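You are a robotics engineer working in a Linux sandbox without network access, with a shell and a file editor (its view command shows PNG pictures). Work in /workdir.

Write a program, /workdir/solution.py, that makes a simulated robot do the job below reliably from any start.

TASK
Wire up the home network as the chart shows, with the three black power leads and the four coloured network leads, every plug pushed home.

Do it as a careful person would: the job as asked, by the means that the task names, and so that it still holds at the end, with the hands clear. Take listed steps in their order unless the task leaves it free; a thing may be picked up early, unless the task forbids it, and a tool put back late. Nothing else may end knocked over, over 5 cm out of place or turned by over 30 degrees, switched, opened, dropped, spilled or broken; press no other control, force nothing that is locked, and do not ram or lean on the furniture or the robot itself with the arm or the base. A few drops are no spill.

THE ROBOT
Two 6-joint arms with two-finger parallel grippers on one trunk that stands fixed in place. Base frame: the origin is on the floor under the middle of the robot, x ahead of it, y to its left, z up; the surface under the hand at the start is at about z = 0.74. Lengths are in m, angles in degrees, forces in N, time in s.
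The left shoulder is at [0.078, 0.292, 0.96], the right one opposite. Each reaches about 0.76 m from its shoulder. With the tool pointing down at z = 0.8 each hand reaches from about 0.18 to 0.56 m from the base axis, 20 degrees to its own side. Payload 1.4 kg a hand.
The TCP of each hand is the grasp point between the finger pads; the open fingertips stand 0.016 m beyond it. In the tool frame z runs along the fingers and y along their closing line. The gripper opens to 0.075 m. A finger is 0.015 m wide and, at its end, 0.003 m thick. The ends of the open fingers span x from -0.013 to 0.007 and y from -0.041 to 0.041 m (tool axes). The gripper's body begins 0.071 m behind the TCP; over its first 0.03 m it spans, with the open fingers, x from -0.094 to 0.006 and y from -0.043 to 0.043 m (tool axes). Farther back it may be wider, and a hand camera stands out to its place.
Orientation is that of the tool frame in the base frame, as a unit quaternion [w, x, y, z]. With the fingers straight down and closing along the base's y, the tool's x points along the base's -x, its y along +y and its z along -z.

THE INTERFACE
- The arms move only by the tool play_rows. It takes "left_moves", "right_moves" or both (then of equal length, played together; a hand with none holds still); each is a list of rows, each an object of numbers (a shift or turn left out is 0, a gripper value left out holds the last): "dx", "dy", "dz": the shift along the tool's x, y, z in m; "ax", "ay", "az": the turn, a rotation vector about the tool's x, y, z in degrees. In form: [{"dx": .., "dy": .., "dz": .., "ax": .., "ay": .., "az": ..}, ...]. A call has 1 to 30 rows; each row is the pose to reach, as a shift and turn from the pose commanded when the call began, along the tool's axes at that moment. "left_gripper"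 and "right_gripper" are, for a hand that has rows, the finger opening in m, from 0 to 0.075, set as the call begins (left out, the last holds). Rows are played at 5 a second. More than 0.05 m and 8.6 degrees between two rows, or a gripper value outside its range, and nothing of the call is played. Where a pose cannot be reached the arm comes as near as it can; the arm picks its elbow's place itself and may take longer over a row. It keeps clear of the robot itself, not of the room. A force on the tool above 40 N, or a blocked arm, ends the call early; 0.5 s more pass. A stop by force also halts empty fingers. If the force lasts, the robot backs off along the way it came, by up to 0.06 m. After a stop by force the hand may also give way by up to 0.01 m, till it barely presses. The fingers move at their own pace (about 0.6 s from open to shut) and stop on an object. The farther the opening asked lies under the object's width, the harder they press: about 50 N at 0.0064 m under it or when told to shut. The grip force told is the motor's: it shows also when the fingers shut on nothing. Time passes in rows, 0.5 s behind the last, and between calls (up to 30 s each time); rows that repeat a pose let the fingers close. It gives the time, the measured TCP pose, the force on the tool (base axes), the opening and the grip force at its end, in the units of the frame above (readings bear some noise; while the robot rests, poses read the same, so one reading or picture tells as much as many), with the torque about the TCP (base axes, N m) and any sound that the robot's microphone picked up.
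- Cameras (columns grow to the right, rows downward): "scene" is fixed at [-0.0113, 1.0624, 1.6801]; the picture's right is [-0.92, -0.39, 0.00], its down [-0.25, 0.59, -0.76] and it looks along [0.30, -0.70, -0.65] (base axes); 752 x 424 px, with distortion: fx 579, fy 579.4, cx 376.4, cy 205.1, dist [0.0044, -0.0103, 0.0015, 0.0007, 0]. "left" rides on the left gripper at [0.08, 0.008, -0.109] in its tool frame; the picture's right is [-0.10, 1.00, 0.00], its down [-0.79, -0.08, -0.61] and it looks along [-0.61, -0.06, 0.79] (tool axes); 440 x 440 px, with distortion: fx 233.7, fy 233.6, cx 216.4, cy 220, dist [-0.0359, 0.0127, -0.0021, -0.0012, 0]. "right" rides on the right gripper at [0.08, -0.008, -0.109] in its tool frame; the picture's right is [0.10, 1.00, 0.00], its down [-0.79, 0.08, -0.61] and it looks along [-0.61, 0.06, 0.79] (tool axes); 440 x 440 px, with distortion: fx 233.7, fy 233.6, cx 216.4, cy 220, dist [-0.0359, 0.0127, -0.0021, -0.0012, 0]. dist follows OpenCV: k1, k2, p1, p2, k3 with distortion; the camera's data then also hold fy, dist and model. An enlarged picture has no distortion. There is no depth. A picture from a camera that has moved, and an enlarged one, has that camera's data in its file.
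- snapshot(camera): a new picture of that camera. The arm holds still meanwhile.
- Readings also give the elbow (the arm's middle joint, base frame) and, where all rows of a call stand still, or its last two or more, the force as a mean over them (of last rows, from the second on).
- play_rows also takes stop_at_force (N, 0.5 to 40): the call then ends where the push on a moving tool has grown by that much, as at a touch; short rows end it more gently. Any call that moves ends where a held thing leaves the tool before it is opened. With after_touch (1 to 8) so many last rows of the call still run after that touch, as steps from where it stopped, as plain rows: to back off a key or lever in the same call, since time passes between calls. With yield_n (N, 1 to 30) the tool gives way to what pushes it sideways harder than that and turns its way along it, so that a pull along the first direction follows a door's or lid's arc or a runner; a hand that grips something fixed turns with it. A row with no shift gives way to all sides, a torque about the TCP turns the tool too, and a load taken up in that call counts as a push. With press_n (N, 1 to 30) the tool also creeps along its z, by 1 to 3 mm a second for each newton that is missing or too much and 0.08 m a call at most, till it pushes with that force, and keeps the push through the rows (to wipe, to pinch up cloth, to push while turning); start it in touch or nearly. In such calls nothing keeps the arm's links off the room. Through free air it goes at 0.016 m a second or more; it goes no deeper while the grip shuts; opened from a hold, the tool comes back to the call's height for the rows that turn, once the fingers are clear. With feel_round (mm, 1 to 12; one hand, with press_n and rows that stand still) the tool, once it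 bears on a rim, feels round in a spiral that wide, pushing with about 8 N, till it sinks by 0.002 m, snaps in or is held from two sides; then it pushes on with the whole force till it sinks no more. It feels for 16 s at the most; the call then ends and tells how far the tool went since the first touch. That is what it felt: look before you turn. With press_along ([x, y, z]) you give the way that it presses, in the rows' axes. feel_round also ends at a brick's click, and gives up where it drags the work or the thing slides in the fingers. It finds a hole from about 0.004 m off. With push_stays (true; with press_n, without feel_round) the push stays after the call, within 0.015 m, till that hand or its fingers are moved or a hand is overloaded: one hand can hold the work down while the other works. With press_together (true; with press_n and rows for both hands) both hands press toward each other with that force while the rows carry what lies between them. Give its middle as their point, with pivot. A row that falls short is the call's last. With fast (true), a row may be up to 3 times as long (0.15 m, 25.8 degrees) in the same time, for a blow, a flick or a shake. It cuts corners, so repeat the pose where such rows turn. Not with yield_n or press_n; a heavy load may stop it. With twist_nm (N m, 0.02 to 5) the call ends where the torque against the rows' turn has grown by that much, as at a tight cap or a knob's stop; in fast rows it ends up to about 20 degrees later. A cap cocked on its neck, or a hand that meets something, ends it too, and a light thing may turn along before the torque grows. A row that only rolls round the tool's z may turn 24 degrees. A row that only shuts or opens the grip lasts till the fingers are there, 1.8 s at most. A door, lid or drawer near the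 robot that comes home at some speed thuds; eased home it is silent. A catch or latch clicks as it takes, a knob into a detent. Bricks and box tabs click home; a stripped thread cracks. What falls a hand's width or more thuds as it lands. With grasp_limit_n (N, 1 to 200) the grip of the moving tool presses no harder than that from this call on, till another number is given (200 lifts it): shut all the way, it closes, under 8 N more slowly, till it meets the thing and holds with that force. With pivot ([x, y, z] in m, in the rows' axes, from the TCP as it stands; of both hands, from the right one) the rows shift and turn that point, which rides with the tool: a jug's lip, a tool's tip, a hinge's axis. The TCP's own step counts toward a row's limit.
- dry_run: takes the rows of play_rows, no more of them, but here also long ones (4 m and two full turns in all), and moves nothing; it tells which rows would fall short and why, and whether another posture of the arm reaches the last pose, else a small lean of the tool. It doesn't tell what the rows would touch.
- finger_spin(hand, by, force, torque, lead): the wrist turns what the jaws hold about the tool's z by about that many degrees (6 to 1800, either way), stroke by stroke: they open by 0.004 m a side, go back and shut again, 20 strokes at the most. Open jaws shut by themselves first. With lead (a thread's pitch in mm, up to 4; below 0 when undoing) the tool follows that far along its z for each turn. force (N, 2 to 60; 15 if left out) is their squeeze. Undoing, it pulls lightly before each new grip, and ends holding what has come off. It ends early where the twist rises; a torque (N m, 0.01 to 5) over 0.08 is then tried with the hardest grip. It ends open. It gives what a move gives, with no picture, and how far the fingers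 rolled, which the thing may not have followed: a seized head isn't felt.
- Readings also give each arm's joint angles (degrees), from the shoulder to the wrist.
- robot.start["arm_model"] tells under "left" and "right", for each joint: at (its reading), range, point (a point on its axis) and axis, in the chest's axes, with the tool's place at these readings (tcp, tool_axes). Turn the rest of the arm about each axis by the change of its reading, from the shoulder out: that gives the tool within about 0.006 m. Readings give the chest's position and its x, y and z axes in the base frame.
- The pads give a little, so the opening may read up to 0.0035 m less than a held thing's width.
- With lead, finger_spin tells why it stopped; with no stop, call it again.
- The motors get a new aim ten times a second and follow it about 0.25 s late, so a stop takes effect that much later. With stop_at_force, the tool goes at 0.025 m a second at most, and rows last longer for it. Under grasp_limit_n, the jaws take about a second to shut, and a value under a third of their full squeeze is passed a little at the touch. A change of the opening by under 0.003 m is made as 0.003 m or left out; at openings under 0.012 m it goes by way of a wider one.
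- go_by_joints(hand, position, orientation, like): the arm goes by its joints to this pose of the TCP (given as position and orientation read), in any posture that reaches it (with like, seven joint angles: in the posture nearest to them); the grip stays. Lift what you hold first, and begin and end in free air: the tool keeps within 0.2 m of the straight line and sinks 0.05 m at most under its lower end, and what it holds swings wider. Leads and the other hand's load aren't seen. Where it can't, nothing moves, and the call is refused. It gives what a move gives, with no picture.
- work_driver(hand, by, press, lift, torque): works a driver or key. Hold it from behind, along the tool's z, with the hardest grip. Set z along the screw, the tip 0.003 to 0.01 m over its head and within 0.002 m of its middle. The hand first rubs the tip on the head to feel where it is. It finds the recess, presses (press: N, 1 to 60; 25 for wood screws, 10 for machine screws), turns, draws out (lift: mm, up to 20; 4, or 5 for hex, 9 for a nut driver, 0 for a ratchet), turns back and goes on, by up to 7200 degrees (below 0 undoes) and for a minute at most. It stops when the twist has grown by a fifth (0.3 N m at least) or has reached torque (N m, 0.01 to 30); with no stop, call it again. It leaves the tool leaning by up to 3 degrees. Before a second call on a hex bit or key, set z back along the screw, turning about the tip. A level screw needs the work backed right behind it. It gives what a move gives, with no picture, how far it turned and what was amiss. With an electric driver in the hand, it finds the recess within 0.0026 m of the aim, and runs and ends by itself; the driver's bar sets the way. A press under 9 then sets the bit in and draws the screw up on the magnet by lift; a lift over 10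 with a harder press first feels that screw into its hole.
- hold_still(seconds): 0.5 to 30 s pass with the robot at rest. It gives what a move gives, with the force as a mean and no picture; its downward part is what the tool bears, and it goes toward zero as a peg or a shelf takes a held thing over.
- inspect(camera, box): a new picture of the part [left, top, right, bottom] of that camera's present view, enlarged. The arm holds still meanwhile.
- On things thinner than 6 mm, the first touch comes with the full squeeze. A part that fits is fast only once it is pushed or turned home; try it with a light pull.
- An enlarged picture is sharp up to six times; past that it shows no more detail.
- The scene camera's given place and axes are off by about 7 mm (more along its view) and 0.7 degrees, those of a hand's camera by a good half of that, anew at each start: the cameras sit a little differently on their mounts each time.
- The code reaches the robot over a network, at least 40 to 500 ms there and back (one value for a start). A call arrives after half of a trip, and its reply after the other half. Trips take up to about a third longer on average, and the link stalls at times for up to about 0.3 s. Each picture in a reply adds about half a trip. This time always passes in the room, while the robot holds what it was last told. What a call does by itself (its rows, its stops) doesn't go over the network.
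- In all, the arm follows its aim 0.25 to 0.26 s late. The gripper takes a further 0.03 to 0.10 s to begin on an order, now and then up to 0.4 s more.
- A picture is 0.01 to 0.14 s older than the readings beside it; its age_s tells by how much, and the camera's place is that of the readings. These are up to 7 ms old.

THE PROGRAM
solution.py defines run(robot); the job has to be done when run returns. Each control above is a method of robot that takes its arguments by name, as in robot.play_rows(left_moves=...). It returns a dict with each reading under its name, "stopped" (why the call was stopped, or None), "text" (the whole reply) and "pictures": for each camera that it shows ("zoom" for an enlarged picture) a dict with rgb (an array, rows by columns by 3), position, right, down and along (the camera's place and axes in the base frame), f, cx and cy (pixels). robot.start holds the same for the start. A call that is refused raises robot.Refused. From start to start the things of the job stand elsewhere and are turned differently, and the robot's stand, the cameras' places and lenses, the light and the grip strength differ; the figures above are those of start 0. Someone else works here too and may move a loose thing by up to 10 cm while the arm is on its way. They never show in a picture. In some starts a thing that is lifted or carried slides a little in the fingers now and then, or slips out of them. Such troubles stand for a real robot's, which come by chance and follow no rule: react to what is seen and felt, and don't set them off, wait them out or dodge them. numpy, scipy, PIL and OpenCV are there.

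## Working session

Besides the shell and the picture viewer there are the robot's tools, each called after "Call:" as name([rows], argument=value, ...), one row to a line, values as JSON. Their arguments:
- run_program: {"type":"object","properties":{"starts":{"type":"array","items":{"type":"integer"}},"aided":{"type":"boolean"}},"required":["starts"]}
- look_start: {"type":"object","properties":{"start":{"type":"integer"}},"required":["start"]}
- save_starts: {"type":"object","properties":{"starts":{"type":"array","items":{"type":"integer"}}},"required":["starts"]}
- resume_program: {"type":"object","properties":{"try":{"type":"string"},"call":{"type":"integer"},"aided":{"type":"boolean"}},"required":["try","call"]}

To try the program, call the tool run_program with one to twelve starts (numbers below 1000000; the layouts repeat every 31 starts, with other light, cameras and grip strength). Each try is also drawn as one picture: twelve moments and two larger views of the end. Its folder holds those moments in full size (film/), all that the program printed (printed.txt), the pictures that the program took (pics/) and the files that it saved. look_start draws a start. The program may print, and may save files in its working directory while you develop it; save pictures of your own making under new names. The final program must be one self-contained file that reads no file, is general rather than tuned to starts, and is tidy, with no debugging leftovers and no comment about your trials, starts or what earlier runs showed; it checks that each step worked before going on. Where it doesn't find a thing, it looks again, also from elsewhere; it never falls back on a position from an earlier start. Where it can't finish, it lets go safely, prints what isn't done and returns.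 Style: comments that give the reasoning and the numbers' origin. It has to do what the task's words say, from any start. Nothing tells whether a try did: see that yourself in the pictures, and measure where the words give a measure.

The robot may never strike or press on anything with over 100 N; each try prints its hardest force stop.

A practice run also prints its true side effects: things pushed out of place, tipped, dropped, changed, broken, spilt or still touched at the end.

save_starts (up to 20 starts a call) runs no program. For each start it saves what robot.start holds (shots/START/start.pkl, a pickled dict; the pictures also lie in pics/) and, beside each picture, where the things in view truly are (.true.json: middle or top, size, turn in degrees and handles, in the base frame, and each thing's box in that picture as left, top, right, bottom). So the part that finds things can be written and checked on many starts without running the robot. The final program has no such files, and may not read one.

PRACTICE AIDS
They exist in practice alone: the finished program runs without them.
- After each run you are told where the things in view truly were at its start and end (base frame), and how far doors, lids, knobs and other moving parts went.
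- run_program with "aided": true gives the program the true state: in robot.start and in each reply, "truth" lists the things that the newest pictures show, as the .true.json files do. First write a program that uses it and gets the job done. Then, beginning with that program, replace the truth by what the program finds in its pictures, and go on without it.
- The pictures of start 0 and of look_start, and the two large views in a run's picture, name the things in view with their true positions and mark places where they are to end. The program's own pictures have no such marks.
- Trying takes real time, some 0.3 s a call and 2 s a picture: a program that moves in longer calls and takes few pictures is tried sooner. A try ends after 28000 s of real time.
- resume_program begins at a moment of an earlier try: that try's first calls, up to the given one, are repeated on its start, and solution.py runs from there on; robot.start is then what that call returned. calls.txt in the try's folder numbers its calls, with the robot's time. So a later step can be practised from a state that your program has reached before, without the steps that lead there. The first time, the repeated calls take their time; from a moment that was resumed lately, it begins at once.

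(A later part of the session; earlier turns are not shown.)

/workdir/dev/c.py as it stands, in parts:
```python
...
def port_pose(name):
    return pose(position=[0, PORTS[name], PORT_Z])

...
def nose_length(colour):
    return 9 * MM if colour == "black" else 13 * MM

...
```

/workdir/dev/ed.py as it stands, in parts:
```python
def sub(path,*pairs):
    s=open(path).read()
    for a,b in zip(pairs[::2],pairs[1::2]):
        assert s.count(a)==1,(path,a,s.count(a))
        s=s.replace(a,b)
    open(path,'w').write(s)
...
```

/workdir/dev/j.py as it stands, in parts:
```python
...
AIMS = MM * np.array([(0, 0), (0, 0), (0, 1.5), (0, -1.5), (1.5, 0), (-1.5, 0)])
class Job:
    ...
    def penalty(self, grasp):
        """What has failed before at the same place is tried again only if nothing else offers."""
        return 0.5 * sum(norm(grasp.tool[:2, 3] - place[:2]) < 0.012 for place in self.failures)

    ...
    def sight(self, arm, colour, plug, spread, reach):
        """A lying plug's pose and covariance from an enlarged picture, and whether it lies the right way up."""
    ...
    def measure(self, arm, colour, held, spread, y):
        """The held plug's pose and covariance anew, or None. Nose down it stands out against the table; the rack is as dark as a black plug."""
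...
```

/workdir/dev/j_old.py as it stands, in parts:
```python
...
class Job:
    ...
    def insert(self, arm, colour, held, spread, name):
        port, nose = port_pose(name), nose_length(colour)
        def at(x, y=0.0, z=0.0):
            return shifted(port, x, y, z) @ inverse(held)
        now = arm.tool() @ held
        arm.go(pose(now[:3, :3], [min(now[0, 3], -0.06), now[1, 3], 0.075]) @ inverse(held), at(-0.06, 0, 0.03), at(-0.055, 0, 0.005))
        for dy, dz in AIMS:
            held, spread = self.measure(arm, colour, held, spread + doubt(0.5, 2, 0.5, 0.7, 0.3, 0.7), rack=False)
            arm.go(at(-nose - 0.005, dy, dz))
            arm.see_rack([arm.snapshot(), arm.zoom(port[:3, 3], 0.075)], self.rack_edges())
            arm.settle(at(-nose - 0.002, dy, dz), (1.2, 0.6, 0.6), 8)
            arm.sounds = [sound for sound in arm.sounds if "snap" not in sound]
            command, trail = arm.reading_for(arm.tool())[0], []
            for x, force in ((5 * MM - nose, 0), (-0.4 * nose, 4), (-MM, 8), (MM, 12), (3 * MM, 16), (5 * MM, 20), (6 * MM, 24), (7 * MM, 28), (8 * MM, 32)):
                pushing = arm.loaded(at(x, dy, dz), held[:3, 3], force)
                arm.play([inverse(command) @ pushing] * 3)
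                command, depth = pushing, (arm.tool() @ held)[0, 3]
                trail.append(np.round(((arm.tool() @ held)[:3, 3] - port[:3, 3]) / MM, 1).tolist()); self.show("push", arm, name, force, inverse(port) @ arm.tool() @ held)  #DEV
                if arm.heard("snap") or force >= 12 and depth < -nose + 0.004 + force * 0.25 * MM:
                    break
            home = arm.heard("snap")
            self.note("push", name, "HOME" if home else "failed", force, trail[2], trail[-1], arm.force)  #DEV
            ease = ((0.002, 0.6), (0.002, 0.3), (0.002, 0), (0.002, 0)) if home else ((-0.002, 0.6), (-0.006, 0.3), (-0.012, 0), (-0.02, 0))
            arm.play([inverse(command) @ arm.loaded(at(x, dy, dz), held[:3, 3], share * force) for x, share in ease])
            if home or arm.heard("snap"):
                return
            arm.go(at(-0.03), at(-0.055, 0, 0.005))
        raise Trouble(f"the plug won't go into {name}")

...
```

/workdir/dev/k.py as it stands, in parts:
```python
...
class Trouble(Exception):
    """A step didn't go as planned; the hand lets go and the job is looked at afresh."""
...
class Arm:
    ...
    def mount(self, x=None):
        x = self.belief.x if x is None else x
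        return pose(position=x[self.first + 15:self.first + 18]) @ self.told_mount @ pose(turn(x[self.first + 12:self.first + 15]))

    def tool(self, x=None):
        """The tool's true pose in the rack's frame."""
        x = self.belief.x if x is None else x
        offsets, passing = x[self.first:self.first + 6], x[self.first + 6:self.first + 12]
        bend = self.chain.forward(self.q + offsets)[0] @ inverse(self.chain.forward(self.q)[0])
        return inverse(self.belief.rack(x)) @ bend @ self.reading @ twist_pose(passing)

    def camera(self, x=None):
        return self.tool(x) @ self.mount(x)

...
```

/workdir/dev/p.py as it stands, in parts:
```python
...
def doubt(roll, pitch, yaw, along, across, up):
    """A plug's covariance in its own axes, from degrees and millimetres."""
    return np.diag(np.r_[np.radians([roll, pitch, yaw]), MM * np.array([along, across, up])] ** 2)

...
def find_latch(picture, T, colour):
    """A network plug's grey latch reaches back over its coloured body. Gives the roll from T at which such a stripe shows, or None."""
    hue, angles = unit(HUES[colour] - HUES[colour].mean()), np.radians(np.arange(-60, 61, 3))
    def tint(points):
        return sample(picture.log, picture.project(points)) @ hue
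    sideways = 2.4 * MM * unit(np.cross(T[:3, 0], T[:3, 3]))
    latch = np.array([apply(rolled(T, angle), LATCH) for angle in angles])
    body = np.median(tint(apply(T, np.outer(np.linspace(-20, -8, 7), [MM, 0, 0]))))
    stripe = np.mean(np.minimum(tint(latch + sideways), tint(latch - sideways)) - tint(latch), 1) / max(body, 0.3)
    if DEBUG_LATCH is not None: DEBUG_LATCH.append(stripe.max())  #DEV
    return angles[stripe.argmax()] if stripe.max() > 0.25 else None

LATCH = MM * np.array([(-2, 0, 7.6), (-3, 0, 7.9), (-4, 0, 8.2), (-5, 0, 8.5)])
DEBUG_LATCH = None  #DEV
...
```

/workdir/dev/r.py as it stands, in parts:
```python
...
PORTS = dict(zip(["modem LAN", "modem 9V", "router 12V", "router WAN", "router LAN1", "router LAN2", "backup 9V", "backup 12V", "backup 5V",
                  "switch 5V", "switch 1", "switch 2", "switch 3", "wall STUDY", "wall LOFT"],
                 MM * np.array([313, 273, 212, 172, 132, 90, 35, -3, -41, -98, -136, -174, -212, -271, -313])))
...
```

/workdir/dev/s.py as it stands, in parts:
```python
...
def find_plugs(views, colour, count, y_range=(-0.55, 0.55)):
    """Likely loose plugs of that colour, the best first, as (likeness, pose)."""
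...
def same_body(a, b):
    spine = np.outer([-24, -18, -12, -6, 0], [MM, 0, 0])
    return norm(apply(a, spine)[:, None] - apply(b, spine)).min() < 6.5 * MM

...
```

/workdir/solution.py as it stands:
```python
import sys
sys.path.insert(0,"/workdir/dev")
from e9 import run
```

```bash
cd /workdir/dev; sed -n 1,290p j.py
```

```text
from c import *
from functools import lru_cache
from itertools import product

STATIONS = np.linspace(-0.44, 0.44, 12)
AIMS = MM * np.array([(0, 0), (0, 0), (0, 1.5), (0, -1.5), (1.5, 0), (-1.5, 0)])

class Job:
    def __init__(self, robot):
        self.robot, self.belief = robot, Belief()
        self.arms = [Arm(robot, side, self.belief) for side in SIDES]
        self.out = None
        self.views, self.sweeps, self.leads, self.upright = {}, 0, [], {"black"}
        self.failures, self.ghosts, self.shifts, self.setbacks = [], [], 0, 0

    def note(self, *words): pass  #DEV
    def show(self, *things): pass  #DEV

    def filled(self):
        return [port for lead in self.leads for port in lead.ports if port]

    def rack_edges(self):
        return sum((port_edges(name) for name in PORTS if name not in self.filled()), frame_edges())

    def in_base(self, *arguments):
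        return inverse(self.belief.rack()) @ tool_pose(*arguments)

    def park(self, arm):
        target = self.in_base([0.27, 0.43 * arm.sign, 0.98])
        try:
            arm.travel(target)
        except Trouble:
            self.note("SWING")  #DEV
            arm.swing(target)

    def use(self, arm):
        """Only one arm at a time works over the table."""
        if self.out not in (None, arm):
            self.park(self.out)
        self.out = arm
        return arm

    def calibrate(self, arm):
        """Learns where the rack stands and how this arm and its camera err: from afar, from its own fingers, then along the rack."""
        sign = arm.sign
        for x, y, z, lean in ((0.33, 0.18, 0.91, 48), (0.33, 0.1, 0.93, 45), (0.33, 0.26, 0.97, 25)):
            self.use(arm).go(self.in_base([x, y * sign, z], 0, lean), grip=0.075)
            if arm.find_rack(rough=25):
                break
        else:
            return False
        arm.go(tool_pose([-0.17, 0.33 * sign, 0.11]))
        fingers = 0
        for gap in (0.075, 0.045, 0.02):
            arm.grip(gap)
            fingers += arm.see_fingers()
        stops = ((-0.13, 0.11, 0, 40), (-0.09, 0.08, -20, 35), (-0.10, 0.10, 20, 20), (-0.07, 0.07, 0, 35), (-0.10, 0.07, 0, 35))
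        views = 0
        for y, (x, z, yaw, lean) in zip(np.linspace(0.25 * sign, -self.belief.x[1], 5), stops):
            arm.go(tool_pose([x, y, z + 0.03 * (views == 0)], yaw * sign, lean))
            views += arm.find_rack()
        self.note("calibrated", fingers, views, np.round(self.belief.x[:4], 3))  #DEV
        return fingers >= 2 and views >= 4

    def begin(self):
        for _ in range(3):
            for arm in self.arms:
                self.park(arm)
            self.out = None
            if all(self.calibrate(arm) for arm in self.arms):
                return
            self.belief.reset()
        raise Trouble("the rack wasn't found")

    def forget(self, low, high):
        """Things between these two places along the rack may have moved."""
        self.views = {k: view for k, view in self.views.items() if not low - 0.03 < STATIONS[k] < high + 0.03}
        for view in self.views.values():
            view.forget(low, high)

    def forget_all(self):
        """Anything may have moved; the next survey looks from other places, too."""
        self.views, self.sweeps = {}, self.sweeps + 1

    def place_camera(self, targets):
        """Takes a hand to the first of these poses that one reaches on its own side of the table, and looks at the rack from there."""
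        for target in targets:
            for arm in sorted(self.arms, key=lambda arm: arm is not self.out):
                if arm.sign * (target[1, 3] + self.belief.x[1]) > -0.07 and arm.reaches(target):
                    self.use(arm).travel(target, grip=0.075)
                    arm.see_rack([arm.snapshot()], self.rack_edges())
                    return arm
        return None

    def survey(self):
        """Takes the missing views of the table, from two heights in turn, so that cables in all directions are seen in stereo."""
        missing = [k for k in range(len(STATIONS)) if k not in self.views]
        while missing:
            k = min(missing, key=lambda k: abs(STATIONS[k] - self.out.tool()[1, 3]) + 0.3 * (missing[0] < k < missing[-1]))
            missing.remove(k)
            y = STATIONS[k]
            targets = [tool_pose([-0.22, y, 0.21], 0, 5), tool_pose([-0.22, y, 0.2], 0, 10)] * ((k + self.sweeps) % 2) + [tool_pose([-0.12, y, 0.17], 0, 22)]
            arm = self.place_camera(targets)
            if arm:
                arm.wide.camera = arm.camera()  #DEV
                self.views[k] = View(arm.wide)

    def find(self):
        """Finds all leads anew in the views; the plugs that are home are known. Tells whether all were found beyond doubt."""
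        views, leads, sure = list(self.views.values()), [], True
        seated = [port_pose(name) for name in self.filled()]
        for colour in COLOURS:
            known = [lead for lead in self.leads if lead.colour == colour]
            for lead in known:
                if all(lead.ports):
                    course = join(views, colour, *(follow(views, colour, plug) for plug in lead.plugs))[1]
                    leads.append(Lead(colour, lead.plugs, lead.ports, lead.course if course is None else course))
            known = [lead for lead in known if not all(lead.ports)]
            count = sum(link[0] == colour for link in LINKS) - sum(lead.colour == colour for lead in leads)
            if count:
                ports = [port for lead in known for port in lead.ports if port]
                plugs = [(1.0, port_pose(port)) for port in ports]
                plugs += [(0.8, plug) for lead in known for plug, port in zip(lead.plugs, lead.ports) if not port and in_mouth(plug)]
                plugs += [(score, plug) for score, plug in find_plugs(views, colour, 12 if colour == "black" else 6)
                          if not any(same_body(plug, other) for other in seated + self.ghosts)]
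                found, margin = find_leads(views, colour, count, plugs, len(ports))
                if not found or ports and margin < 0.3 or min(f[0] for f in found) < 1.0: self.note("find", colour, [round(f[0], 2) for f in found], round(margin, 2))  #DEV
                ports += [None] * len(plugs)
                leads += [Lead(colour, (plugs[a][1], plugs[b][1]), (ports[a], ports[b]), course) for _, a, b, course in found] or known
                sure &= margin > 0.1 and min(lead[0] for lead in found) > 0.6
        self.leads = leads
        self.show("survey")  #DEV
        return sure

    def obstacles(self, lead, end, first, last):
        """All leads' spots but a stretch of one lead, counted from one of its ends."""
        return np.vstack([np.delete(lead.spots(end), slice(max(first, 0), last), 0)] + [other.spots() for other in self.leads if other is not lead])

    def carriers(self, grasp, port, arms=None):
        """The arms that can both take a plug so and push it into the port, the nearer one first."""
        arms = arms or sorted(self.arms, key=lambda arm: -arm.sign * (PORTS[port] + grasp.tool[1, 3] + 2 * self.belief.x[1]))
        return (arm for arm in arms if arm.reaches(grasp.tool, shifted(grasp.entry, z=0.09), shifted(port_pose(port), 0.01) @ grasp.holding))

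    def best_grasp(self, lead, end, port, plug=None, arms=None):
        """The least obstructed grasp of a plug by an arm that can also take it to the port, as (cost, arm, grasp)."""
        plug = lead.plugs[end] if plug is None else plug
        hard, soft = near(rack_spots(self.filled()), plug[:3, 3], 0.2), near(self.obstacles(lead, end, 0, 37), plug[:3, 3], 0.12)
        for cost, grasp in sorted(((grasp.cost(hard, soft), grasp) for grasp in plug_grasps(plug)), key=lambda option: option[0]):
            for arm in self.carriers(grasp, port, arms) if cost < np.inf else ():
                return cost + self.penalty(grasp), arm, grasp
        return np.inf, None, None

    def penalty(self, grasp):
        """What has failed before at the same place is tried again only if nothing else offers."""
        return 0.5 * sum(norm(grasp.tool[:2, 3] - place[:2]) < 0.012 for place in self.failures)

    def crowding(self, plug, hard, soft):
        """How hard it would be to grasp a plug laid there; it may come to lie some way off, so it wants room all round."""
        grasp, around = Grasp(plug, hold(35, 0.02), 0.028, 0, 0), near(soft, plug[:3, 3], 0.1)
        room = norm(plug_spots(plug)[:, None, :2] - around[:, :2]).min(0) - around[:, 3]
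        return grasp.cost(near(hard, plug[:3, 3], 0.15), around) + 0.06 * ramp(room, 0.024, 0.008).sum() + self.penalty(grasp)

    def free_places(self, lead, end, port, hard, soft):
        """Where a plug could be laid, to be taken to the port from there: the best first, as (cost, plug)."""
        anchor, middle = apply(lead.plugs[1 - end], BOOT_END), apply(lead.plugs[end], PLUG_MIDDLE)
        places = []
        for x, y, yaw in product(np.arange(-0.17, -0.04, 0.02), np.clip(middle[1], -0.35, 0.35) + np.arange(-0.16, 0.17, 0.02), (-0.45, 0, 0.45)):
            plug = plug_pose(np.array([x, y, 6 * MM]), yaw)
            run = apply(plug, BOOT_END)[:2] - anchor[:2]
            if norm(run) < 0.25 or not any(lead.ports):
                bend = norm(plug[:2, 0] - unit(run + [0.2, 0]))
                places.append((self.crowding(plug, hard, soft) + 0.5 * bend ** 2 + 1.5 * abs(y - PORTS[port]) + 1.5 * norm(plug[:2, 3] - middle[:2]), plug))
        return [(cost, plug) for cost, plug in sorted(places, key=lambda place: place[0])[:60]
                if any(self.carriers(Grasp(plug, hold(35, 0.02), 0.028, 0, 0), port))]

    def pinches(self, lead, end, indices, ideal, hard):
        """The ways to take the cable at these of its spots, the best first, as (cost, index, frame, grasp, arm)."""
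        spots, found = lead.spots(end), []
        for index in indices:
            along = unit(spots[index - 3, :3] - spots[index + 3, :3])
            frame = pose(turn([0, 0, np.arctan2(along[1], along[0])]), spots[index, :3] - [0, 0, 3 * MM])
            around = near(self.obstacles(lead, end, index - 18, index + 18), frame[:3, 3], 0.12)
            for lean, reverse in product((0, 14), (False, True)):
                grasp = Grasp(frame, pinch(lean, reverse), 0.018, 0, 0.012 * abs(index - ideal) + 0.01 * lean + 2 * along[2] ** 2)
                found.append((grasp.cost(near(hard, frame[:3, 3], 0.2), around) + self.penalty(grasp), index, frame, grasp))
        for cost, index, frame, grasp in sorted(found, key=lambda option: option[0]):
            for arm in self.arms:
                if arm.reaches(shifted(grasp.tool, z=0.09), grasp.tool):
                    yield cost, index, frame, grasp, arm

    def best_shift(self, lead, end, port):
        """The best way to take a plug by its cable to a place where it can be grasped, as (cost, arm, pinch, poses to pass)."""
        hard, soft = rack_spots(self.filled()), self.obstacles(lead, end, 0, -45 if any(lead.ports) else None)
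        anchor, places = apply(lead.plugs[1 - end], BOOT_END), self.free_places(lead, end, port, hard, soft)
        best = (np.inf, None, None, None)
        for pinch_cost, index, frame, grasp, arm in self.pinches(lead, end, range(18, 66, 3), 18, hard):
            for place_cost, plug in places:
                # Lifted, the stretch before the pinch straightens; the stretch behind it must still reach round to the other plug.
                spot = plug @ pose(position=[0.009 - 0.003 * index, 0, 0])
                if pinch_cost + place_cost >= best[0] or spot[0, 3] < TABLE_EDGE + 0.03:
                    continue
                if any(lead.ports) and norm(spot[:3, 3] - anchor) + 0.06 > CABLE_LENGTH - 0.003 * (index - 15):
                    continue
                down = Grasp(spot, grasp.holding, 0.014, 0, 0)
                cost = pinch_cost + place_cost + 0.3 * down.cost(near(hard, spot[:3, 3], 0.2), near(soft, spot[:3, 3], 0.12))
                back = shifted(grasp.tool, *(-0.015 * frame[:2, 0]), 0.012)
                path = [back, shifted(back, z=0.065 - frame[2, 3]), shifted(down.tool, *(0.015 * spot[:2, 0]), 0.075), shifted(down.tool, z=0.02), down.tool]
                if cost < best[0] and arm.reaches(*path):
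                    best = (cost, arm, grasp, path)
        return best

    def best_flip(self, lead):
        """As best_shift, to turn a loose lead over. Hung from its middle, a lead takes its own flat U, 0.19 long with the plugs 0.054 apart;
        turned round and drawn back onto the table, it lies the other way up."""
        hard, soft = rack_spots(self.filled()), self.obstacles(lead, 0, 0, None)
        middle = (lead.plugs[0][:3, 3] + lead.plugs[1][:3, 3]) / 2
        places = []
        for x, y, yaw in product((-0.07, -0.1, -0.13), np.clip(middle[1] + np.arange(-0.2, 0.21, 0.02), -0.38, 0.38), (-0.4, 0, 0.4)):
            place = pose(turn([0, 0, yaw]), [x, y, 6 * MM])
            crowding = sum(min(2, self.crowding(place @ pose(position=[0, side, 0]), hard, soft)) for side in (-0.027, 0.027))
            places.append((0.5 * crowding + 1.5 * abs(y - middle[1]) + 0.5 * abs(yaw) + 3 * abs(x + 0.08), place))
        best = (np.inf, None, None, None)
        for pinch_cost, _, frame, grasp, arm in self.pinches(lead, 0, range(58, 77, 3), 67, hard):
            towards = unit((middle - frame[:3, 3]) * [1, 1, 0])
            rise = [shifted(grasp.tool, z=0.02), shifted(grasp.tool, *(0.025 * towards[:2]), 0.1 - frame[2, 3])]
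            for place_cost, place in sorted(places, key=lambda place: place[0])[:30]:
                if pinch_cost + place_cost >= best[0]:
                    break
                apex = place @ pose(turn([0, 0, -np.pi / 2 * np.sign(np.cross(towards, frame[:3, 0])[2])]), [-0.175, 0, 0])
                down = above_table(apex @ grasp.holding)
                lay = [shifted(down, *(ahead * place[:2, 0]), z) for ahead, z in ((0.07, 0.12), (0.02, 0.05), (0, 0.005))]
                first, last = rise[1][:3, 3] + 0.04 * towards, down[:3, 3] + 0.14 * place[:3, 0]
                angle = plug_angles(inverse(frame) @ apex)[0]
                # So high up, the wrist reaches only with the tool leaning ahead.
                for whole, lean in product((angle, angle - 2 * np.pi * np.sign(angle)), (0.15, 0.35, 0.55)):
                    hang = [pose(turn([0, -lean, 0]) @ turn([0, 0, share * whole]) @ grasp.tool[:3, :3], np.r_[(first + share * (last - first))[:2], 0.21])
                            for share in (0, 0.33, 0.67, 1)]
                    if arm.reaches(*rise, *hang, *lay):
                        best = (pinch_cost + place_cost, arm, grasp, rise + hang + lay)
                        break
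        return best

    def choose(self, preferred):
        """The next lead, the plug to begin with and its port: the first step of the cheapest order of all that is left."""
        filled, leads = self.filled(), [lead for lead in self.leads if not any(lead.ports)]
        if not leads:
            raise Trouble("a lead wasn't found")
        links = [link for link in LINKS if link[1] not in filled and link[2] not in filled]
        arcs = [cable_spots(arc(*link[1:]), (True, True)) for link in links]
        finished = np.vstack([np.zeros((0, 8))] + [lead.spots() for lead in self.leads if all(lead.ports)])
        def hindrances(lead, plug):
            """How much the finished leads, each loose one and each link to come are in the way of a plug."""
            grasps = plug_grasps(plug)[:3]
            return np.array([min(2, min(grasp.cost(finished[:0], near(spots, plug[:3, 3], 0.12)) for grasp in grasps))
                             for spots in [finished] + [finished[:0] if other is lead else other.spots() for other in leads] + arcs])
        steps = []
        for i, lead in enumerate(leads):
            for end, (plug, other) in enumerate((lead.plugs, lead.plugs[::-1])):
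                side = 1 if apply(inverse(plug), other[:3, 3])[1] < 0 else -1
                first, stays = hindrances(lead, plug), hindrances(lead, other)
                for j, link in enumerate(links):
                    if link[0] == lead.colour:
                        # The second plug mostly stays and swings round, or is pushed to beside the first.
                        port = link[1] if side > 0 else link[2]
                        away = side * (PORTS[port] - other[1, 3]) - 0.054
                        follows = hindrances(lead, plug_pose(np.array([-0.045, PORTS[port] - side * (0.054 + 0.8 * max(away, -0.03)), 6 * MM]), 0))
                        swing = (max(away - 0.02, 0) / 0.13) ** 2 + (max(-away - 0.02, 0) / 0.08) ** 2
                        now = min(self.best_grasp(lead, end, port)[0], 2.5)
                        steps.append((i, j, end, port, min(swing, 2), now, first, 0.6 * stays + 0.4 * follows))
        @lru_cache(None)
        def cheapest(done_leads, done_links):
            best = (0 if len(done_leads) == len(leads) else np.inf, None)
            present = np.r_[1, [i not in done_leads for i in range(len(leads))], [j in done_links for j in range(len(links))]]
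            for i, j, end, port, swing, now, first, second in steps:
                if i not in done_leads and j not in done_links:
                    cost = swing + (0.8 * first @ present + 0.2 * now if done_leads else now + 9 * (leads[i] not in preferred)) + second @ present
                    cost += 0.95 * cheapest(done_leads | {i}, done_links | {j})[0]
                    best = min(best, (cost, (leads[i], end, port)), key=lambda option: option[0])
            return best
        return cheapest(frozenset(), frozenset())[1]

    def sight(self, arm, colour, plug, spread, reach):
        """A lying plug's pose and covariance from an enlarged picture, and whether it lies the right way up."""
        picture = arm.zoom(apply(plug, PLUG_MIDDLE), 0.04)
        fitted, spread, share, upright = fit_lying_plug(picture, inverse(arm.camera()) @ plug, colour, spread, reach)
        self.show("plug", arm, picture, colour, fitted, share)  #DEV
        if share < 0.4:
            self.ghosts.append(plug)
            raise Trouble(f"a {colour} plug isn't where it was seen")
        return arm.camera() @ fitted, spread, upright
```

```bash
cd /workdir/dev; sed -n 291,550p j.py; cat e8.py; cat ed.py
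```

```text
    def lies_upright(self, lead):
        """Whether either plug of a loose network lead shows its latch."""
        for plug in lead.plugs:
            x, y, _ = apply(plug, PLUG_MIDDLE)
            arm = self.place_camera([tool_pose([x + 0.01 + 0.001 * lean, y, 0.1], 0, lean) for lean in (10, 20, 30, 0)])
            if arm is None or self.sight(arm, lead.colour, *lying(plug), 7.5 * MM)[2]:
                return True
        return False

    def take(self, arm, grasp):
        """Comes down on a grasp and shuts the fingers. The last 3 mm go straight down: leaning fingertips that slide on the table jam."""
        entry, over = shifted(grasp.entry, z=3 * MM), shifted(grasp.tool, z=3 * MM)
        arm.go(shifted(entry, z=0.027), shifted(entry, z=0.011), grip=grasp.gap)
        arm.settle(shifted(entry, z=0.011), (3, 1.5, 3), 3)
        arm.go(entry, over, step=0.008)
        arm.settle(over, (1.5, 1.2, 3), 3)
        arm.settle(grasp.tool, (3, 2.5, 0.7), 5)
        arm.grip(0)
        arm.grip(0)
        self.ghosts = []
        self.note("shut", arm.gap, np.round(arm.miss(grasp.tool)[3:] / MM, 1), arm.force)  #DEV

    def pick(self, lead, end, port, arm, grasp):
        """Takes a plug; gives its pose in the tool's frame and the covariance of that."""
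        colour, (plug, spread) = lead.colour, lying(lead.plugs[end])
        self.use(arm).travel(shifted(grasp.tool, z=0.09), grip=0.04)
        for height in (0.09, 0.035):
            if height < 0.09:
                arm.go(shifted(grasp.tool, z=height), grip=grasp.gap)
            arm.see_rack([arm.snapshot()], self.rack_edges())
            plug, spread, upright = self.sight(arm, colour, plug, spread + doubt(2, 0.5, 0.5, 0.6, 0.6, 0.4), height / 12)
            if height == 0.09 and not upright:
                self.upright.discard(colour)
                self.failures += [grasp.tool[:3, 3]] * 2
                raise Trouble(f"a {colour} plug doesn't lie latch up")
            level = plug_pose(apply(plug, PLUG_MIDDLE), *plug_angles(plug)[:2])
            cost, _, grasp = self.best_grasp(lead, end, port, level, [arm])
            if grasp is None:
                raise Trouble("no grasp fits the plug as it lies")
        self.note("grasp", round(cost, 2), grasp.gap, grasp.slide, grasp.price)  #DEV
        self.take(arm, grasp)
        # The pads sink in by 1.2 mm. A square power plug that lay on an edge may be held across its corners.
        askew = colour == "black" and abs(np.sin(2 * plug_angles(plug)[2])) > 0.4 and 12 * MM < arm.gap < 15.8 * MM
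        if not askew and abs(arm.gap - (10.8 if colour == "black" else 12.8) * MM) > 1.2 * MM:
            raise Trouble("the fingers didn't shut on the plug's sides")
        # The pads centre the plug and turn it square to them.
        held = inverse(arm.tool()) @ plug
        axis = unit(held[:3, 0] * [1, 0, 1])
        held = squared(pose(np.c_[axis, axis, axis], apply(held, PLUG_MIDDLE) * [1, 0, 1] - PLUG_MIDDLE[0] * axis))
        if in_mouth(plug):
            arm.go(shifted(arm.tool(), -0.025), step=0.005)
            arm.sounds.clear()
        lead.plugs[end] = shifted(plug, -0.025)
        now = shifted(arm.tool() @ held, -0.01, 0, 0.03)
        arm.go(now @ inverse(held), pose(now[:3, :3], [min(now[0, 3], -0.06), now[1, 3], 0.08]) @ inverse(held))
        return rolled(held, np.pi / 4 * askew), doubt(1 + 9 * askew, 4, 1, 1.5, 0.5, 1.5)

    def measure(self, arm, colour, held, spread, y):
        """The held plug's pose and covariance anew, or None. Nose down it stands out against the table; the rack is as dark as a black plug."""
        for x, z, pitch in ((-0.1, 0.08, -0.5), (-0.14, 0.09, -0.35), (-0.06, 0.055, 0)):
            target = plug_pose(np.array([x, y, z]), 0, pitch) @ inverse(squared(held))
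            if arm.reaches(target):
                arm.go(target)
                picture = arm.zoom(apply(arm.tool() @ held, PLUG_MIDDLE), 0.04)
                for doubted, reach in ((spread + doubt(0.5, 2, 0.5, 0.7, 0.3, 0.7), 3 * MM), (spread + doubt(1, 10, 1, 4, 0.3, 4), 7 * MM)):
                    fitted, narrowed, share = fit_plug(picture, inverse(arm.mount()) @ held, colour, doubted, reach)
                    self.show("plug", arm, picture, colour, fitted, share)  #DEV
                    if share > 0.65:
                        return arm.mount() @ fitted, narrowed
        return None

    def push(self, arm, held, port, nose):
        """Pushes the plug in with a growing force, and tells whether it snapped home; else it is drawn out again."""
        def at(x):
            return shifted(port, x) @ inverse(held)
        arm.settle(at(-nose - 0.002), (1.2, 0.6, 0.6), 8)
        arm.sounds = [sound for sound in arm.sounds if "snap" not in sound]
        command = arm.reading_for(arm.tool())
        trail = []  #DEV
        for x, force in ((5 * MM - nose, 0), (-0.4 * nose, 4), (-MM, 8), (MM, 12), (3 * MM, 16), (5 * MM, 20), (6 * MM, 24), (7 * MM, 28), (8 * MM, 32)):
            pushing = arm.loaded(at(x), held[:3, 3], force)
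            arm.play([inverse(command) @ pushing] * 3)
            command, depth = pushing, (arm.tool() @ held)[0, 3] + nose
            trail.append(np.round(((arm.tool() @ held)[:3, 3] - port[:3, 3]) / MM, 1).tolist())  #DEV
            # The arm's flex reads as up to 0.35 mm a newton; a nose that has come no farther than that stands on the rim.
            if arm.heard("snap") or force >= 12 and depth < force * 0.35 * MM:
                break
        home = arm.heard("snap")
        self.note("push", "HOME" if home else "failed", force, trail[2:4], trail[-1], arm.force)  #DEV
        ease = ((2, 0.6), (2, 0.3), (2, 0), (2, 0)) if home else ((-2, 0.6), (-6, 0.3), (-12, 0), (-20, 0))
        arm.play([inverse(command) @ arm.loaded(at(x * MM), held[:3, 3], share * force) for x, share in ease])
        if not home:
            arm.go(at(-0.03), at(-0.055))
        return home

    def insert(self, arm, colour, held, spread, name):
        port, nose, blind = port_pose(name), nose_length(colour), 0
        for dy, dz in AIMS:
            seen = self.measure(arm, colour, held, spread, PORTS[name])
            held, spread = seen or (held, spread)
            blind += seen is None
            if blind > 2:
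                break
            aim, square = shifted(port, 0, dy, dz), squared(held)
            arm.go(*(shifted(aim, x, 0, z) @ inverse(square) for x, z in ((-0.065, 0.03), (-0.05, 0.005), (-nose - 0.005, 0))))
            arm.see_rack([arm.snapshot(), arm.zoom(port[:3, 3], 0.075)], self.rack_edges())
            if self.push(arm, square, aim, nose):
                return
        raise Trouble(f"the plug won't go into {name}")

    def put_down(self, arm, lead, end, port):
        """Lays a held plug where it can be taken again."""
        places = self.free_places(lead, end, port, rack_spots(self.filled()), self.obstacles(lead, end, 0, -45))
        back = shifted(arm.tool(), min(0, -0.07 - arm.tool()[0, 3]))
        for _, plug in places:
            down = shifted(plug @ hold(35, 0.02), z=3 * MM)
            path = [back, shifted(back, z=max(0, 0.08 - back[2, 3])), shifted(down, z=0.06), down]
            if arm.reaches(*path):
                return arm.go(*path, step=0.015)

    def let_go(self, arm):
        arm.grip(max(arm.gap, 0.024))
        here = arm.tool()
        back = 0.03 * (here[0, 3] > -0.06)
        arm.go(shifted(here, -back / 6, 0, 0.03), shifted(here, -back, 0, max(0.06, TRAVEL_Z - here[2, 3])))

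    def plug_in(self, lead, end, port, arm, grasp):
        held, spread = self.pick(lead, end, port, arm, grasp)
        try:
            self.insert(arm, lead.colour, held, spread, port)
        except Trouble:
            if arm.gap > 6 * MM:
                self.put_down(arm, lead, end, port)
            raise
        lead.plugs[end], lead.ports[end] = port_pose(port), port
        self.shifts = self.setbacks = 0

    def carry_cable(self, arm, grasp, path):
        self.use(arm).travel(shifted(grasp.tool, z=0.05), grip=grasp.gap)
        arm.see_rack([arm.snapshot()], self.rack_edges())
        self.take(arm, grasp)
        if not 1.2 * MM < arm.gap < 5.5 * MM:
            raise Trouble("the fingers didn't shut on the cable")
        arm.go(*path, step=0.015)
        self.note("laid", arm.gap)  #DEV

    def check_ports(self, popped):
        """Looks whether the plugs are still home; if one was heard to come out, the farthest out counts as loose in any case."""
        looks = []
        for name in sorted(self.filled(), key=lambda name: PORTS[name] * -self.out.sign):
            lead, port = next(lead for lead in self.leads if name in lead.ports), port_pose(name)
            arm = self.place_camera([tool_pose([-0.05, PORTS[name], 0.14], 0, lean) for lean in (25, 35)])
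            if arm is None:
                continue
            picture, T = arm.zoom(apply(port, PLUG_MIDDLE), 0.04), inverse(arm.camera())
            fitted, _, share = max((fit_plug(picture, T @ rolled(port, roll), lead.colour, doubt(3, 1, 1, 4, 0.7, 0.5), 6 * MM)
                                    for roll in ((0, np.pi / 4) if lead.colour == "black" else (0,))), key=lambda fit: fit[2])
            empty = align([picture], port_edges(name), T, np.diag([1e6] * 3 + [3e5] * 3), apply(T, port[:3, 3]), [5, 3])[2]
            plug = shifted(port, -0.05) if empty > 0.75 and share < 0.5 else arm.camera() @ fitted
            self.show("plug", arm, picture, lead.colour, fitted, share)  #DEV
            self.note("port", name, np.round((inverse(T @ port) @ fitted)[:3, 3] / MM, 1), round(share, 2), "empty", round(empty, 2))  #DEV
            looks.append((plug[0, 3], lead, lead.ports.index(name), plug))
        for rank, (x, lead, end, plug) in enumerate(sorted(looks, key=lambda look: look[0])):
            if x < -3 * MM or popped and rank == 0:
                self.note("LOOSE", lead.ports[end])  #DEV
                lead.plugs[end], lead.ports[end] = plug, None
                self.forget_all()

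    def disturb(self, lead, y):
        """A lead is about to be taken towards y; the loose ones that it may drag along have to be looked at again, too."""
        low, high = lead.span()
        low, high = min(low, y - 0.06), max(high, y + 0.06)
        spans = [(low, high)] + [(a, b) for a, b in (other.span() for other in self.leads if not all(other.ports)) if a < high and b > low]
        self.forget(min(a for a, _ in spans) - 0.02, max(b for _, b in spans) + 0.02)

    def covers(self, upper, lower):
        """Whether one lead lies on another: where they cross, it is higher or its colour shows better."""
        a, b, views = upper.spots()[:, :3], lower.spots()[:, :3], list(self.views.values())
        i, j = np.nonzero(norm(a[:, None, :2] - b[:, :2]) < 2.5 * MM)
        return len(i) > 0 and (evidence(views, upper.colour, a[i]) - evidence(views, lower.colour, b[j]) + (a[i, 2] - b[j, 2]) / 0.02).mean() > 0

    def plan(self):
        """The next thing to do, as the lead, its port, the arm, the grasp and either the plug's end or the poses to carry the cable through.
        A lead that is half in comes first, unless it keeps failing. Leads that lie upside down are turned early, while there is room."""
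        loose = sorted((lead for lead in self.leads if not any(lead.ports)), key=lambda lead: lead.plugs[0][1, 3] * -self.out.sign)
        for lead in self.leads:
            if lead.ports.count(None) == 1 and not (loose and self.setbacks > 8):
                end = lead.ports.index(None)
                link = next(link for link in LINKS if lead.ports[1 - end] in link)
                return self.plan_plug(lead, end, next(port for port in link[1:] if port not in lead.ports))
        inverted = [lead for lead in loose if lead.colour not in self.upright and not self.lies_upright(lead)]
        ready, covering = [lead for lead in loose if lead not in inverted], []
        self.upright.update(lead.colour for lead in ready)
        for lead in inverted:
            # A lead that lies on top would be thrown over, so it is plugged in first.
            on_top = [other for other in ready if self.covers(other, lead)]
            covering += on_top
            cost, arm, grasp, path = (None,) * 4 if on_top else self.best_flip(lead)
            self.note("FLIP", lead.colour, [other.colour for other in on_top], *([round(cost, 2), arm.side, np.round(grasp.tool[:3, 3] / MM), np.round(path[-1][:3, 3] / MM)] if arm else []))  #DEV
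            if grasp:
                return lead, None, None, arm, grasp, path
        return self.plan_plug(*self.choose(covering or ready))

    def plan_plug(self, lead, end, port):
        cost, arm, grasp = self.best_grasp(lead, end, port)
        self.note("PLAN", lead.colour, port, arm and arm.side, round(cost, 2), lead.plugs[end], "other", lead.plugs[1 - end])  #DEV
        if cost > 0.6 + 0.4 * self.shifts and not in_mouth(lead.plugs[end]):
            shift = self.best_shift(lead, end, port)
            self.note("shift", round(shift[0], 2), *([shift[1].side, np.round(shift[2].tool[:3, 3] / MM), round(shift[2].price, 2), np.round(shift[3][-1][:3, 3] / MM)] if shift[1] else []))  #DEV
            if shift[0] < cost + 0.5:
                self.shifts += 1
                return lead, end, port, *shift[1:]
        if grasp is None:
            raise Trouble(f"the {lead.colour} plug for {port} lies out of reach")
        return lead, end, port, arm, grasp, None

    def step(self):
        """Looks, and then plugs one plug in or lays one lead better."""
        self.survey()
        if not self.find():
            self.forget_all()
            self.survey()
            self.find()
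        lead, end, port, arm, grasp, path = self.plan()
        self.disturb(lead, path[-1][1, 3] if path else PORTS[port])
        try:
            if path:
                self.carry_cable(arm, grasp, path)
            else:
                self.plug_in(lead, end, port, arm, grasp)
        except Trouble:
            self.failures.append(grasp.tool[:3, 3])
            raise
        finally:
            self.let_go(arm)

    def work(self):
        """Goes on till all plugs are seen to be home, or till nothing has come of many steps."""
        for _ in range(70):
            try:
                popped = any(arm.heard("pop") for arm in self.arms)
                if popped or len(self.filled()) == 2 * len(LINKS):
                    if popped: self.note("POP")  #DEV
                    for arm in self.arms:
                        arm.sounds.clear()
                    self.check_ports(popped)
                if len(self.filled()) == 2 * len(LINKS) or self.setbacks > 12:
                    return
                self.setbacks += 1
                self.survey(); self.show("checkpoint")  #DEV
                self.step()
            except Trouble as trouble:
                self.note("TROUBLE", str(trouble)[:90])  #DEV
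                self.park(self.out)
                self.forget_all()
import d,os,json
def run(robot):
    cfg=json.load(open('/workdir/dev/resume.json')); s=os.getcwd().split('start')[-1]
    run,n,steps,d.SCENE=cfg[s]
    d.run(robot,resume=(run,n),steps=steps)
def sub(path,*pairs):
    s=open(path).read()
    for a,b in zip(pairs[::2],pairs[1::2]):
        assert s.count(a)==1,(path,a,s.count(a))
        s=s.replace(a,b)
    open(path,'w').write(s)
def between(path,a,b,new):
    s=open(path).read(); i=s.index(a); j=s.index(b,i) if b else len(s); open(path,'w').write(s[:i]+new+s[j:])
```

```bash
cd /workdir/dev; cat > /tmp/e.py <<'E'
from ed import *
sub('p.py','LATCH = MM * np.array([(-2, 0, 7.6), (-3, 0, 7.9), (-4, 0, 8.2), (-5, 0, 8.5)])','LATCH = MM * np.array([(-6, 0, 8.8), (-7, 0, 9.1), (-8, 0, 9.4)])',
 'stripe.max() > 0.25','stripe.max() > 0.35')
sub('j.py','''                plugs += [(score, plug) for score, plug in find_plugs(views, colour, 12 if colour == "black" else 6)
                          if not any(same_body(plug, other) for other in seated + self.ghosts)]''',
'''                plugs += [(score - 0.3 * sum(same_body(plug, ghost) for ghost in self.ghosts), plug)
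                          for score, plug in find_plugs(views, colour, 12 if colour == "black" else 6) if not any(same_body(plug, other) for other in seated)]''',
'''            raise Trouble(f"a {colour} plug isn't where it was seen")
''','''            raise Trouble(f"a {colour} plug isn't where it was seen")
''',
'''        return arm.camera() @ fitted, spread, upright
''','''        return arm.camera() @ fitted, spread, upright, share
''',
'''            plug, spread, upright = self.sight(''','''            plug, spread, upright, share = self.sight(''',
'''            if height == 0.09 and not upright:
                self.upright.discard(colour)
                self.failures += [grasp.tool[:3, 3]] * 2
                raise Trouble(f"a {colour} plug doesn't lie latch up")
''','''            if height == 0.09 and colour != "black" and (not upright or share < 0.6 and not self.penalty(grasp)):
                self.upright.discard(colour)
                self.failures += [grasp.tool[:3, 3]] * 2
                raise Trouble(f"a {colour} plug doesn't lie in the open with its latch up")
''',
'doubt(1 + 9 * askew, 4, 1, 1.5, 0.5, 1.5)','doubt(1 + 9 * askew, 4, 1, 2.5, 0.5, 1)',
'doubt(1, 10, 1, 4, 0.3, 4), 7 * MM','doubt(1, 10, 1, 5, 0.3, 2.5), 7 * MM',
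'''        port, nose, blind = port_pose(name), nose_length(colour), 0
        for dy, dz in AIMS:
            seen = self.measure(arm, colour, held, spread, PORTS[name])
            held, spread = seen or (held, spread)
            blind += seen is None
            if blind > 2:
                break
''','''        port, nose = port_pose(name), nose_length(colour)
        for dy, dz in AIMS:
            held, spread = self.measure(arm, colour, held, spread, PORTS[name])
''',
'''                        return arm.mount() @ fitted, narrowed
        return None
''','''                        return arm.mount() @ fitted, narrowed
        raise Trouble(f"the {colour} plug doesn't sit in the fingers as it should")
''',
'''anew, or None. Nose''','''anew. Nose''',
'AIMS = MM * np.array([(0, 0), (0, 0), (0, 1.5), (0, -1.5), (1.5, 0), (-1.5, 0)])','AIMS = MM * np.array([(0, 0), (0, 0), (0, 1.5), (0, -1.5)])')
E
python /tmp/e.py 2>&1 || PYTHONPATH=. python /tmp/e.py; cd ..; printf 'import sys\nsys.path.insert(0,"/workdir/dev")\nfrom d import run\n' > solution.py; cd dev; python -c "import d"; cat t23.py; ls ../runs | tail -20
```

```text
Traceback (most recent call last):
  File "/tmp/e.py", line 1, in <module>
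    from ed import *
ModuleNotFoundError: No module named 'ed'
from d import *
for run in ('020_start9','020_start18','018_start6'):
    job=revive(None,run,72); job.find()
    print(run,[(a.colour,b.colour) for a in job.leads for b in job.leads if a is not b and job.covers(a,b)])
    job.lies_upright=lambda l:l.colour!='blue'
    print(job.plan()[1:3])
018_start9
020_start15
020_start16
020_start17
020_start18
020_start19
020_start20
020_start21
020_start22
020_start24
020_start9
021_start9
022_start9
023_start18
023_start25
023_start27
023_start5
023_start6
023_start9
024_start0
```

Call:
run_program(starts=[9])

```text
start 9: the program ran to its end; ended at 4214 s after 2604 calls; force stops 0; side effects: none; picture: runs/025_start9/film.png
truly, at the start (base frame, m): network lead middle [0.361, 0.282, 0.743]; network plug middle [0.452, 0.336, 0.746], turned -72.0 degrees; network plug middle [0.468, 0.289, 0.746], turned -73.0 degrees; power lead middle [0.404, 0.19, 0.743]; power plug middle [0.509, 0.207, 0.746], turned -91.0 degrees; power plug middle [0.505, 0.153, 0.746], turned -98.0 degrees; power lead middle [0.41, 0.05, 0.743]; power plug middle [0.501, 0.107, 0.746], turned -71.0 degrees; power plug middle [0.517, 0.055, 0.746], turned -74.0 degrees; network lead middle [0.354, -0.031, 0.744]; network plug middle [0.458, -0.033, 0.746], turned 96.0 degrees; network plug middle [0.441, -0.075, 0.748], turned 55.0 degrees; power lead middle [0.403, -0.176, 0.743]; power plug middle [0.5, -0.132, 0.746], turned -80.0 degrees; power plug middle [0.509, -0.186, 0.746], turned -80.0 degrees; network lead middle [0.298, -0.215, 0.747]
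truly, at the end (base frame, m): network lead middle [0.448, 0.22, 0.771]; network plug middle [0.547, 0.292, 0.785], turned -90.0 degrees; network plug middle [0.546, 0.151, 0.785], turned -90.0 degrees; power lead middle [0.482, 0.172, 0.778]; power plug middle [0.545, 0.191, 0.785], turned -89.0 degrees; power plug middle [0.545, 0.251, 0.785], turned -86.0 degrees; power lead middle [0.479, 0.04, 0.769]; power plug middle [0.543, -0.024, 0.785], turned 83.0 degrees; power plug middle [0.544, 0.014, 0.785], turned -92.0 degrees; network lead middle [0.494, -0.036, 0.769]; network plug middle [0.546, -0.157, 0.785], turned -92.0 degrees; network plug middle [0.546, 0.069, 0.785], turned -91.0 degrees; power lead middle [0.463, -0.027, 0.761]; power plug middle [0.544, -0.062, 0.785], turned 90.0 degrees; power plug middle [0.404, -0.075, 0.75], turned -44.0 degrees; network lead middle [0.461, -0.263, 0.771]
END 13 TROUBLE 29 POP 1 LOOSE 2 FLIP 3 laid 26 failed 2
```

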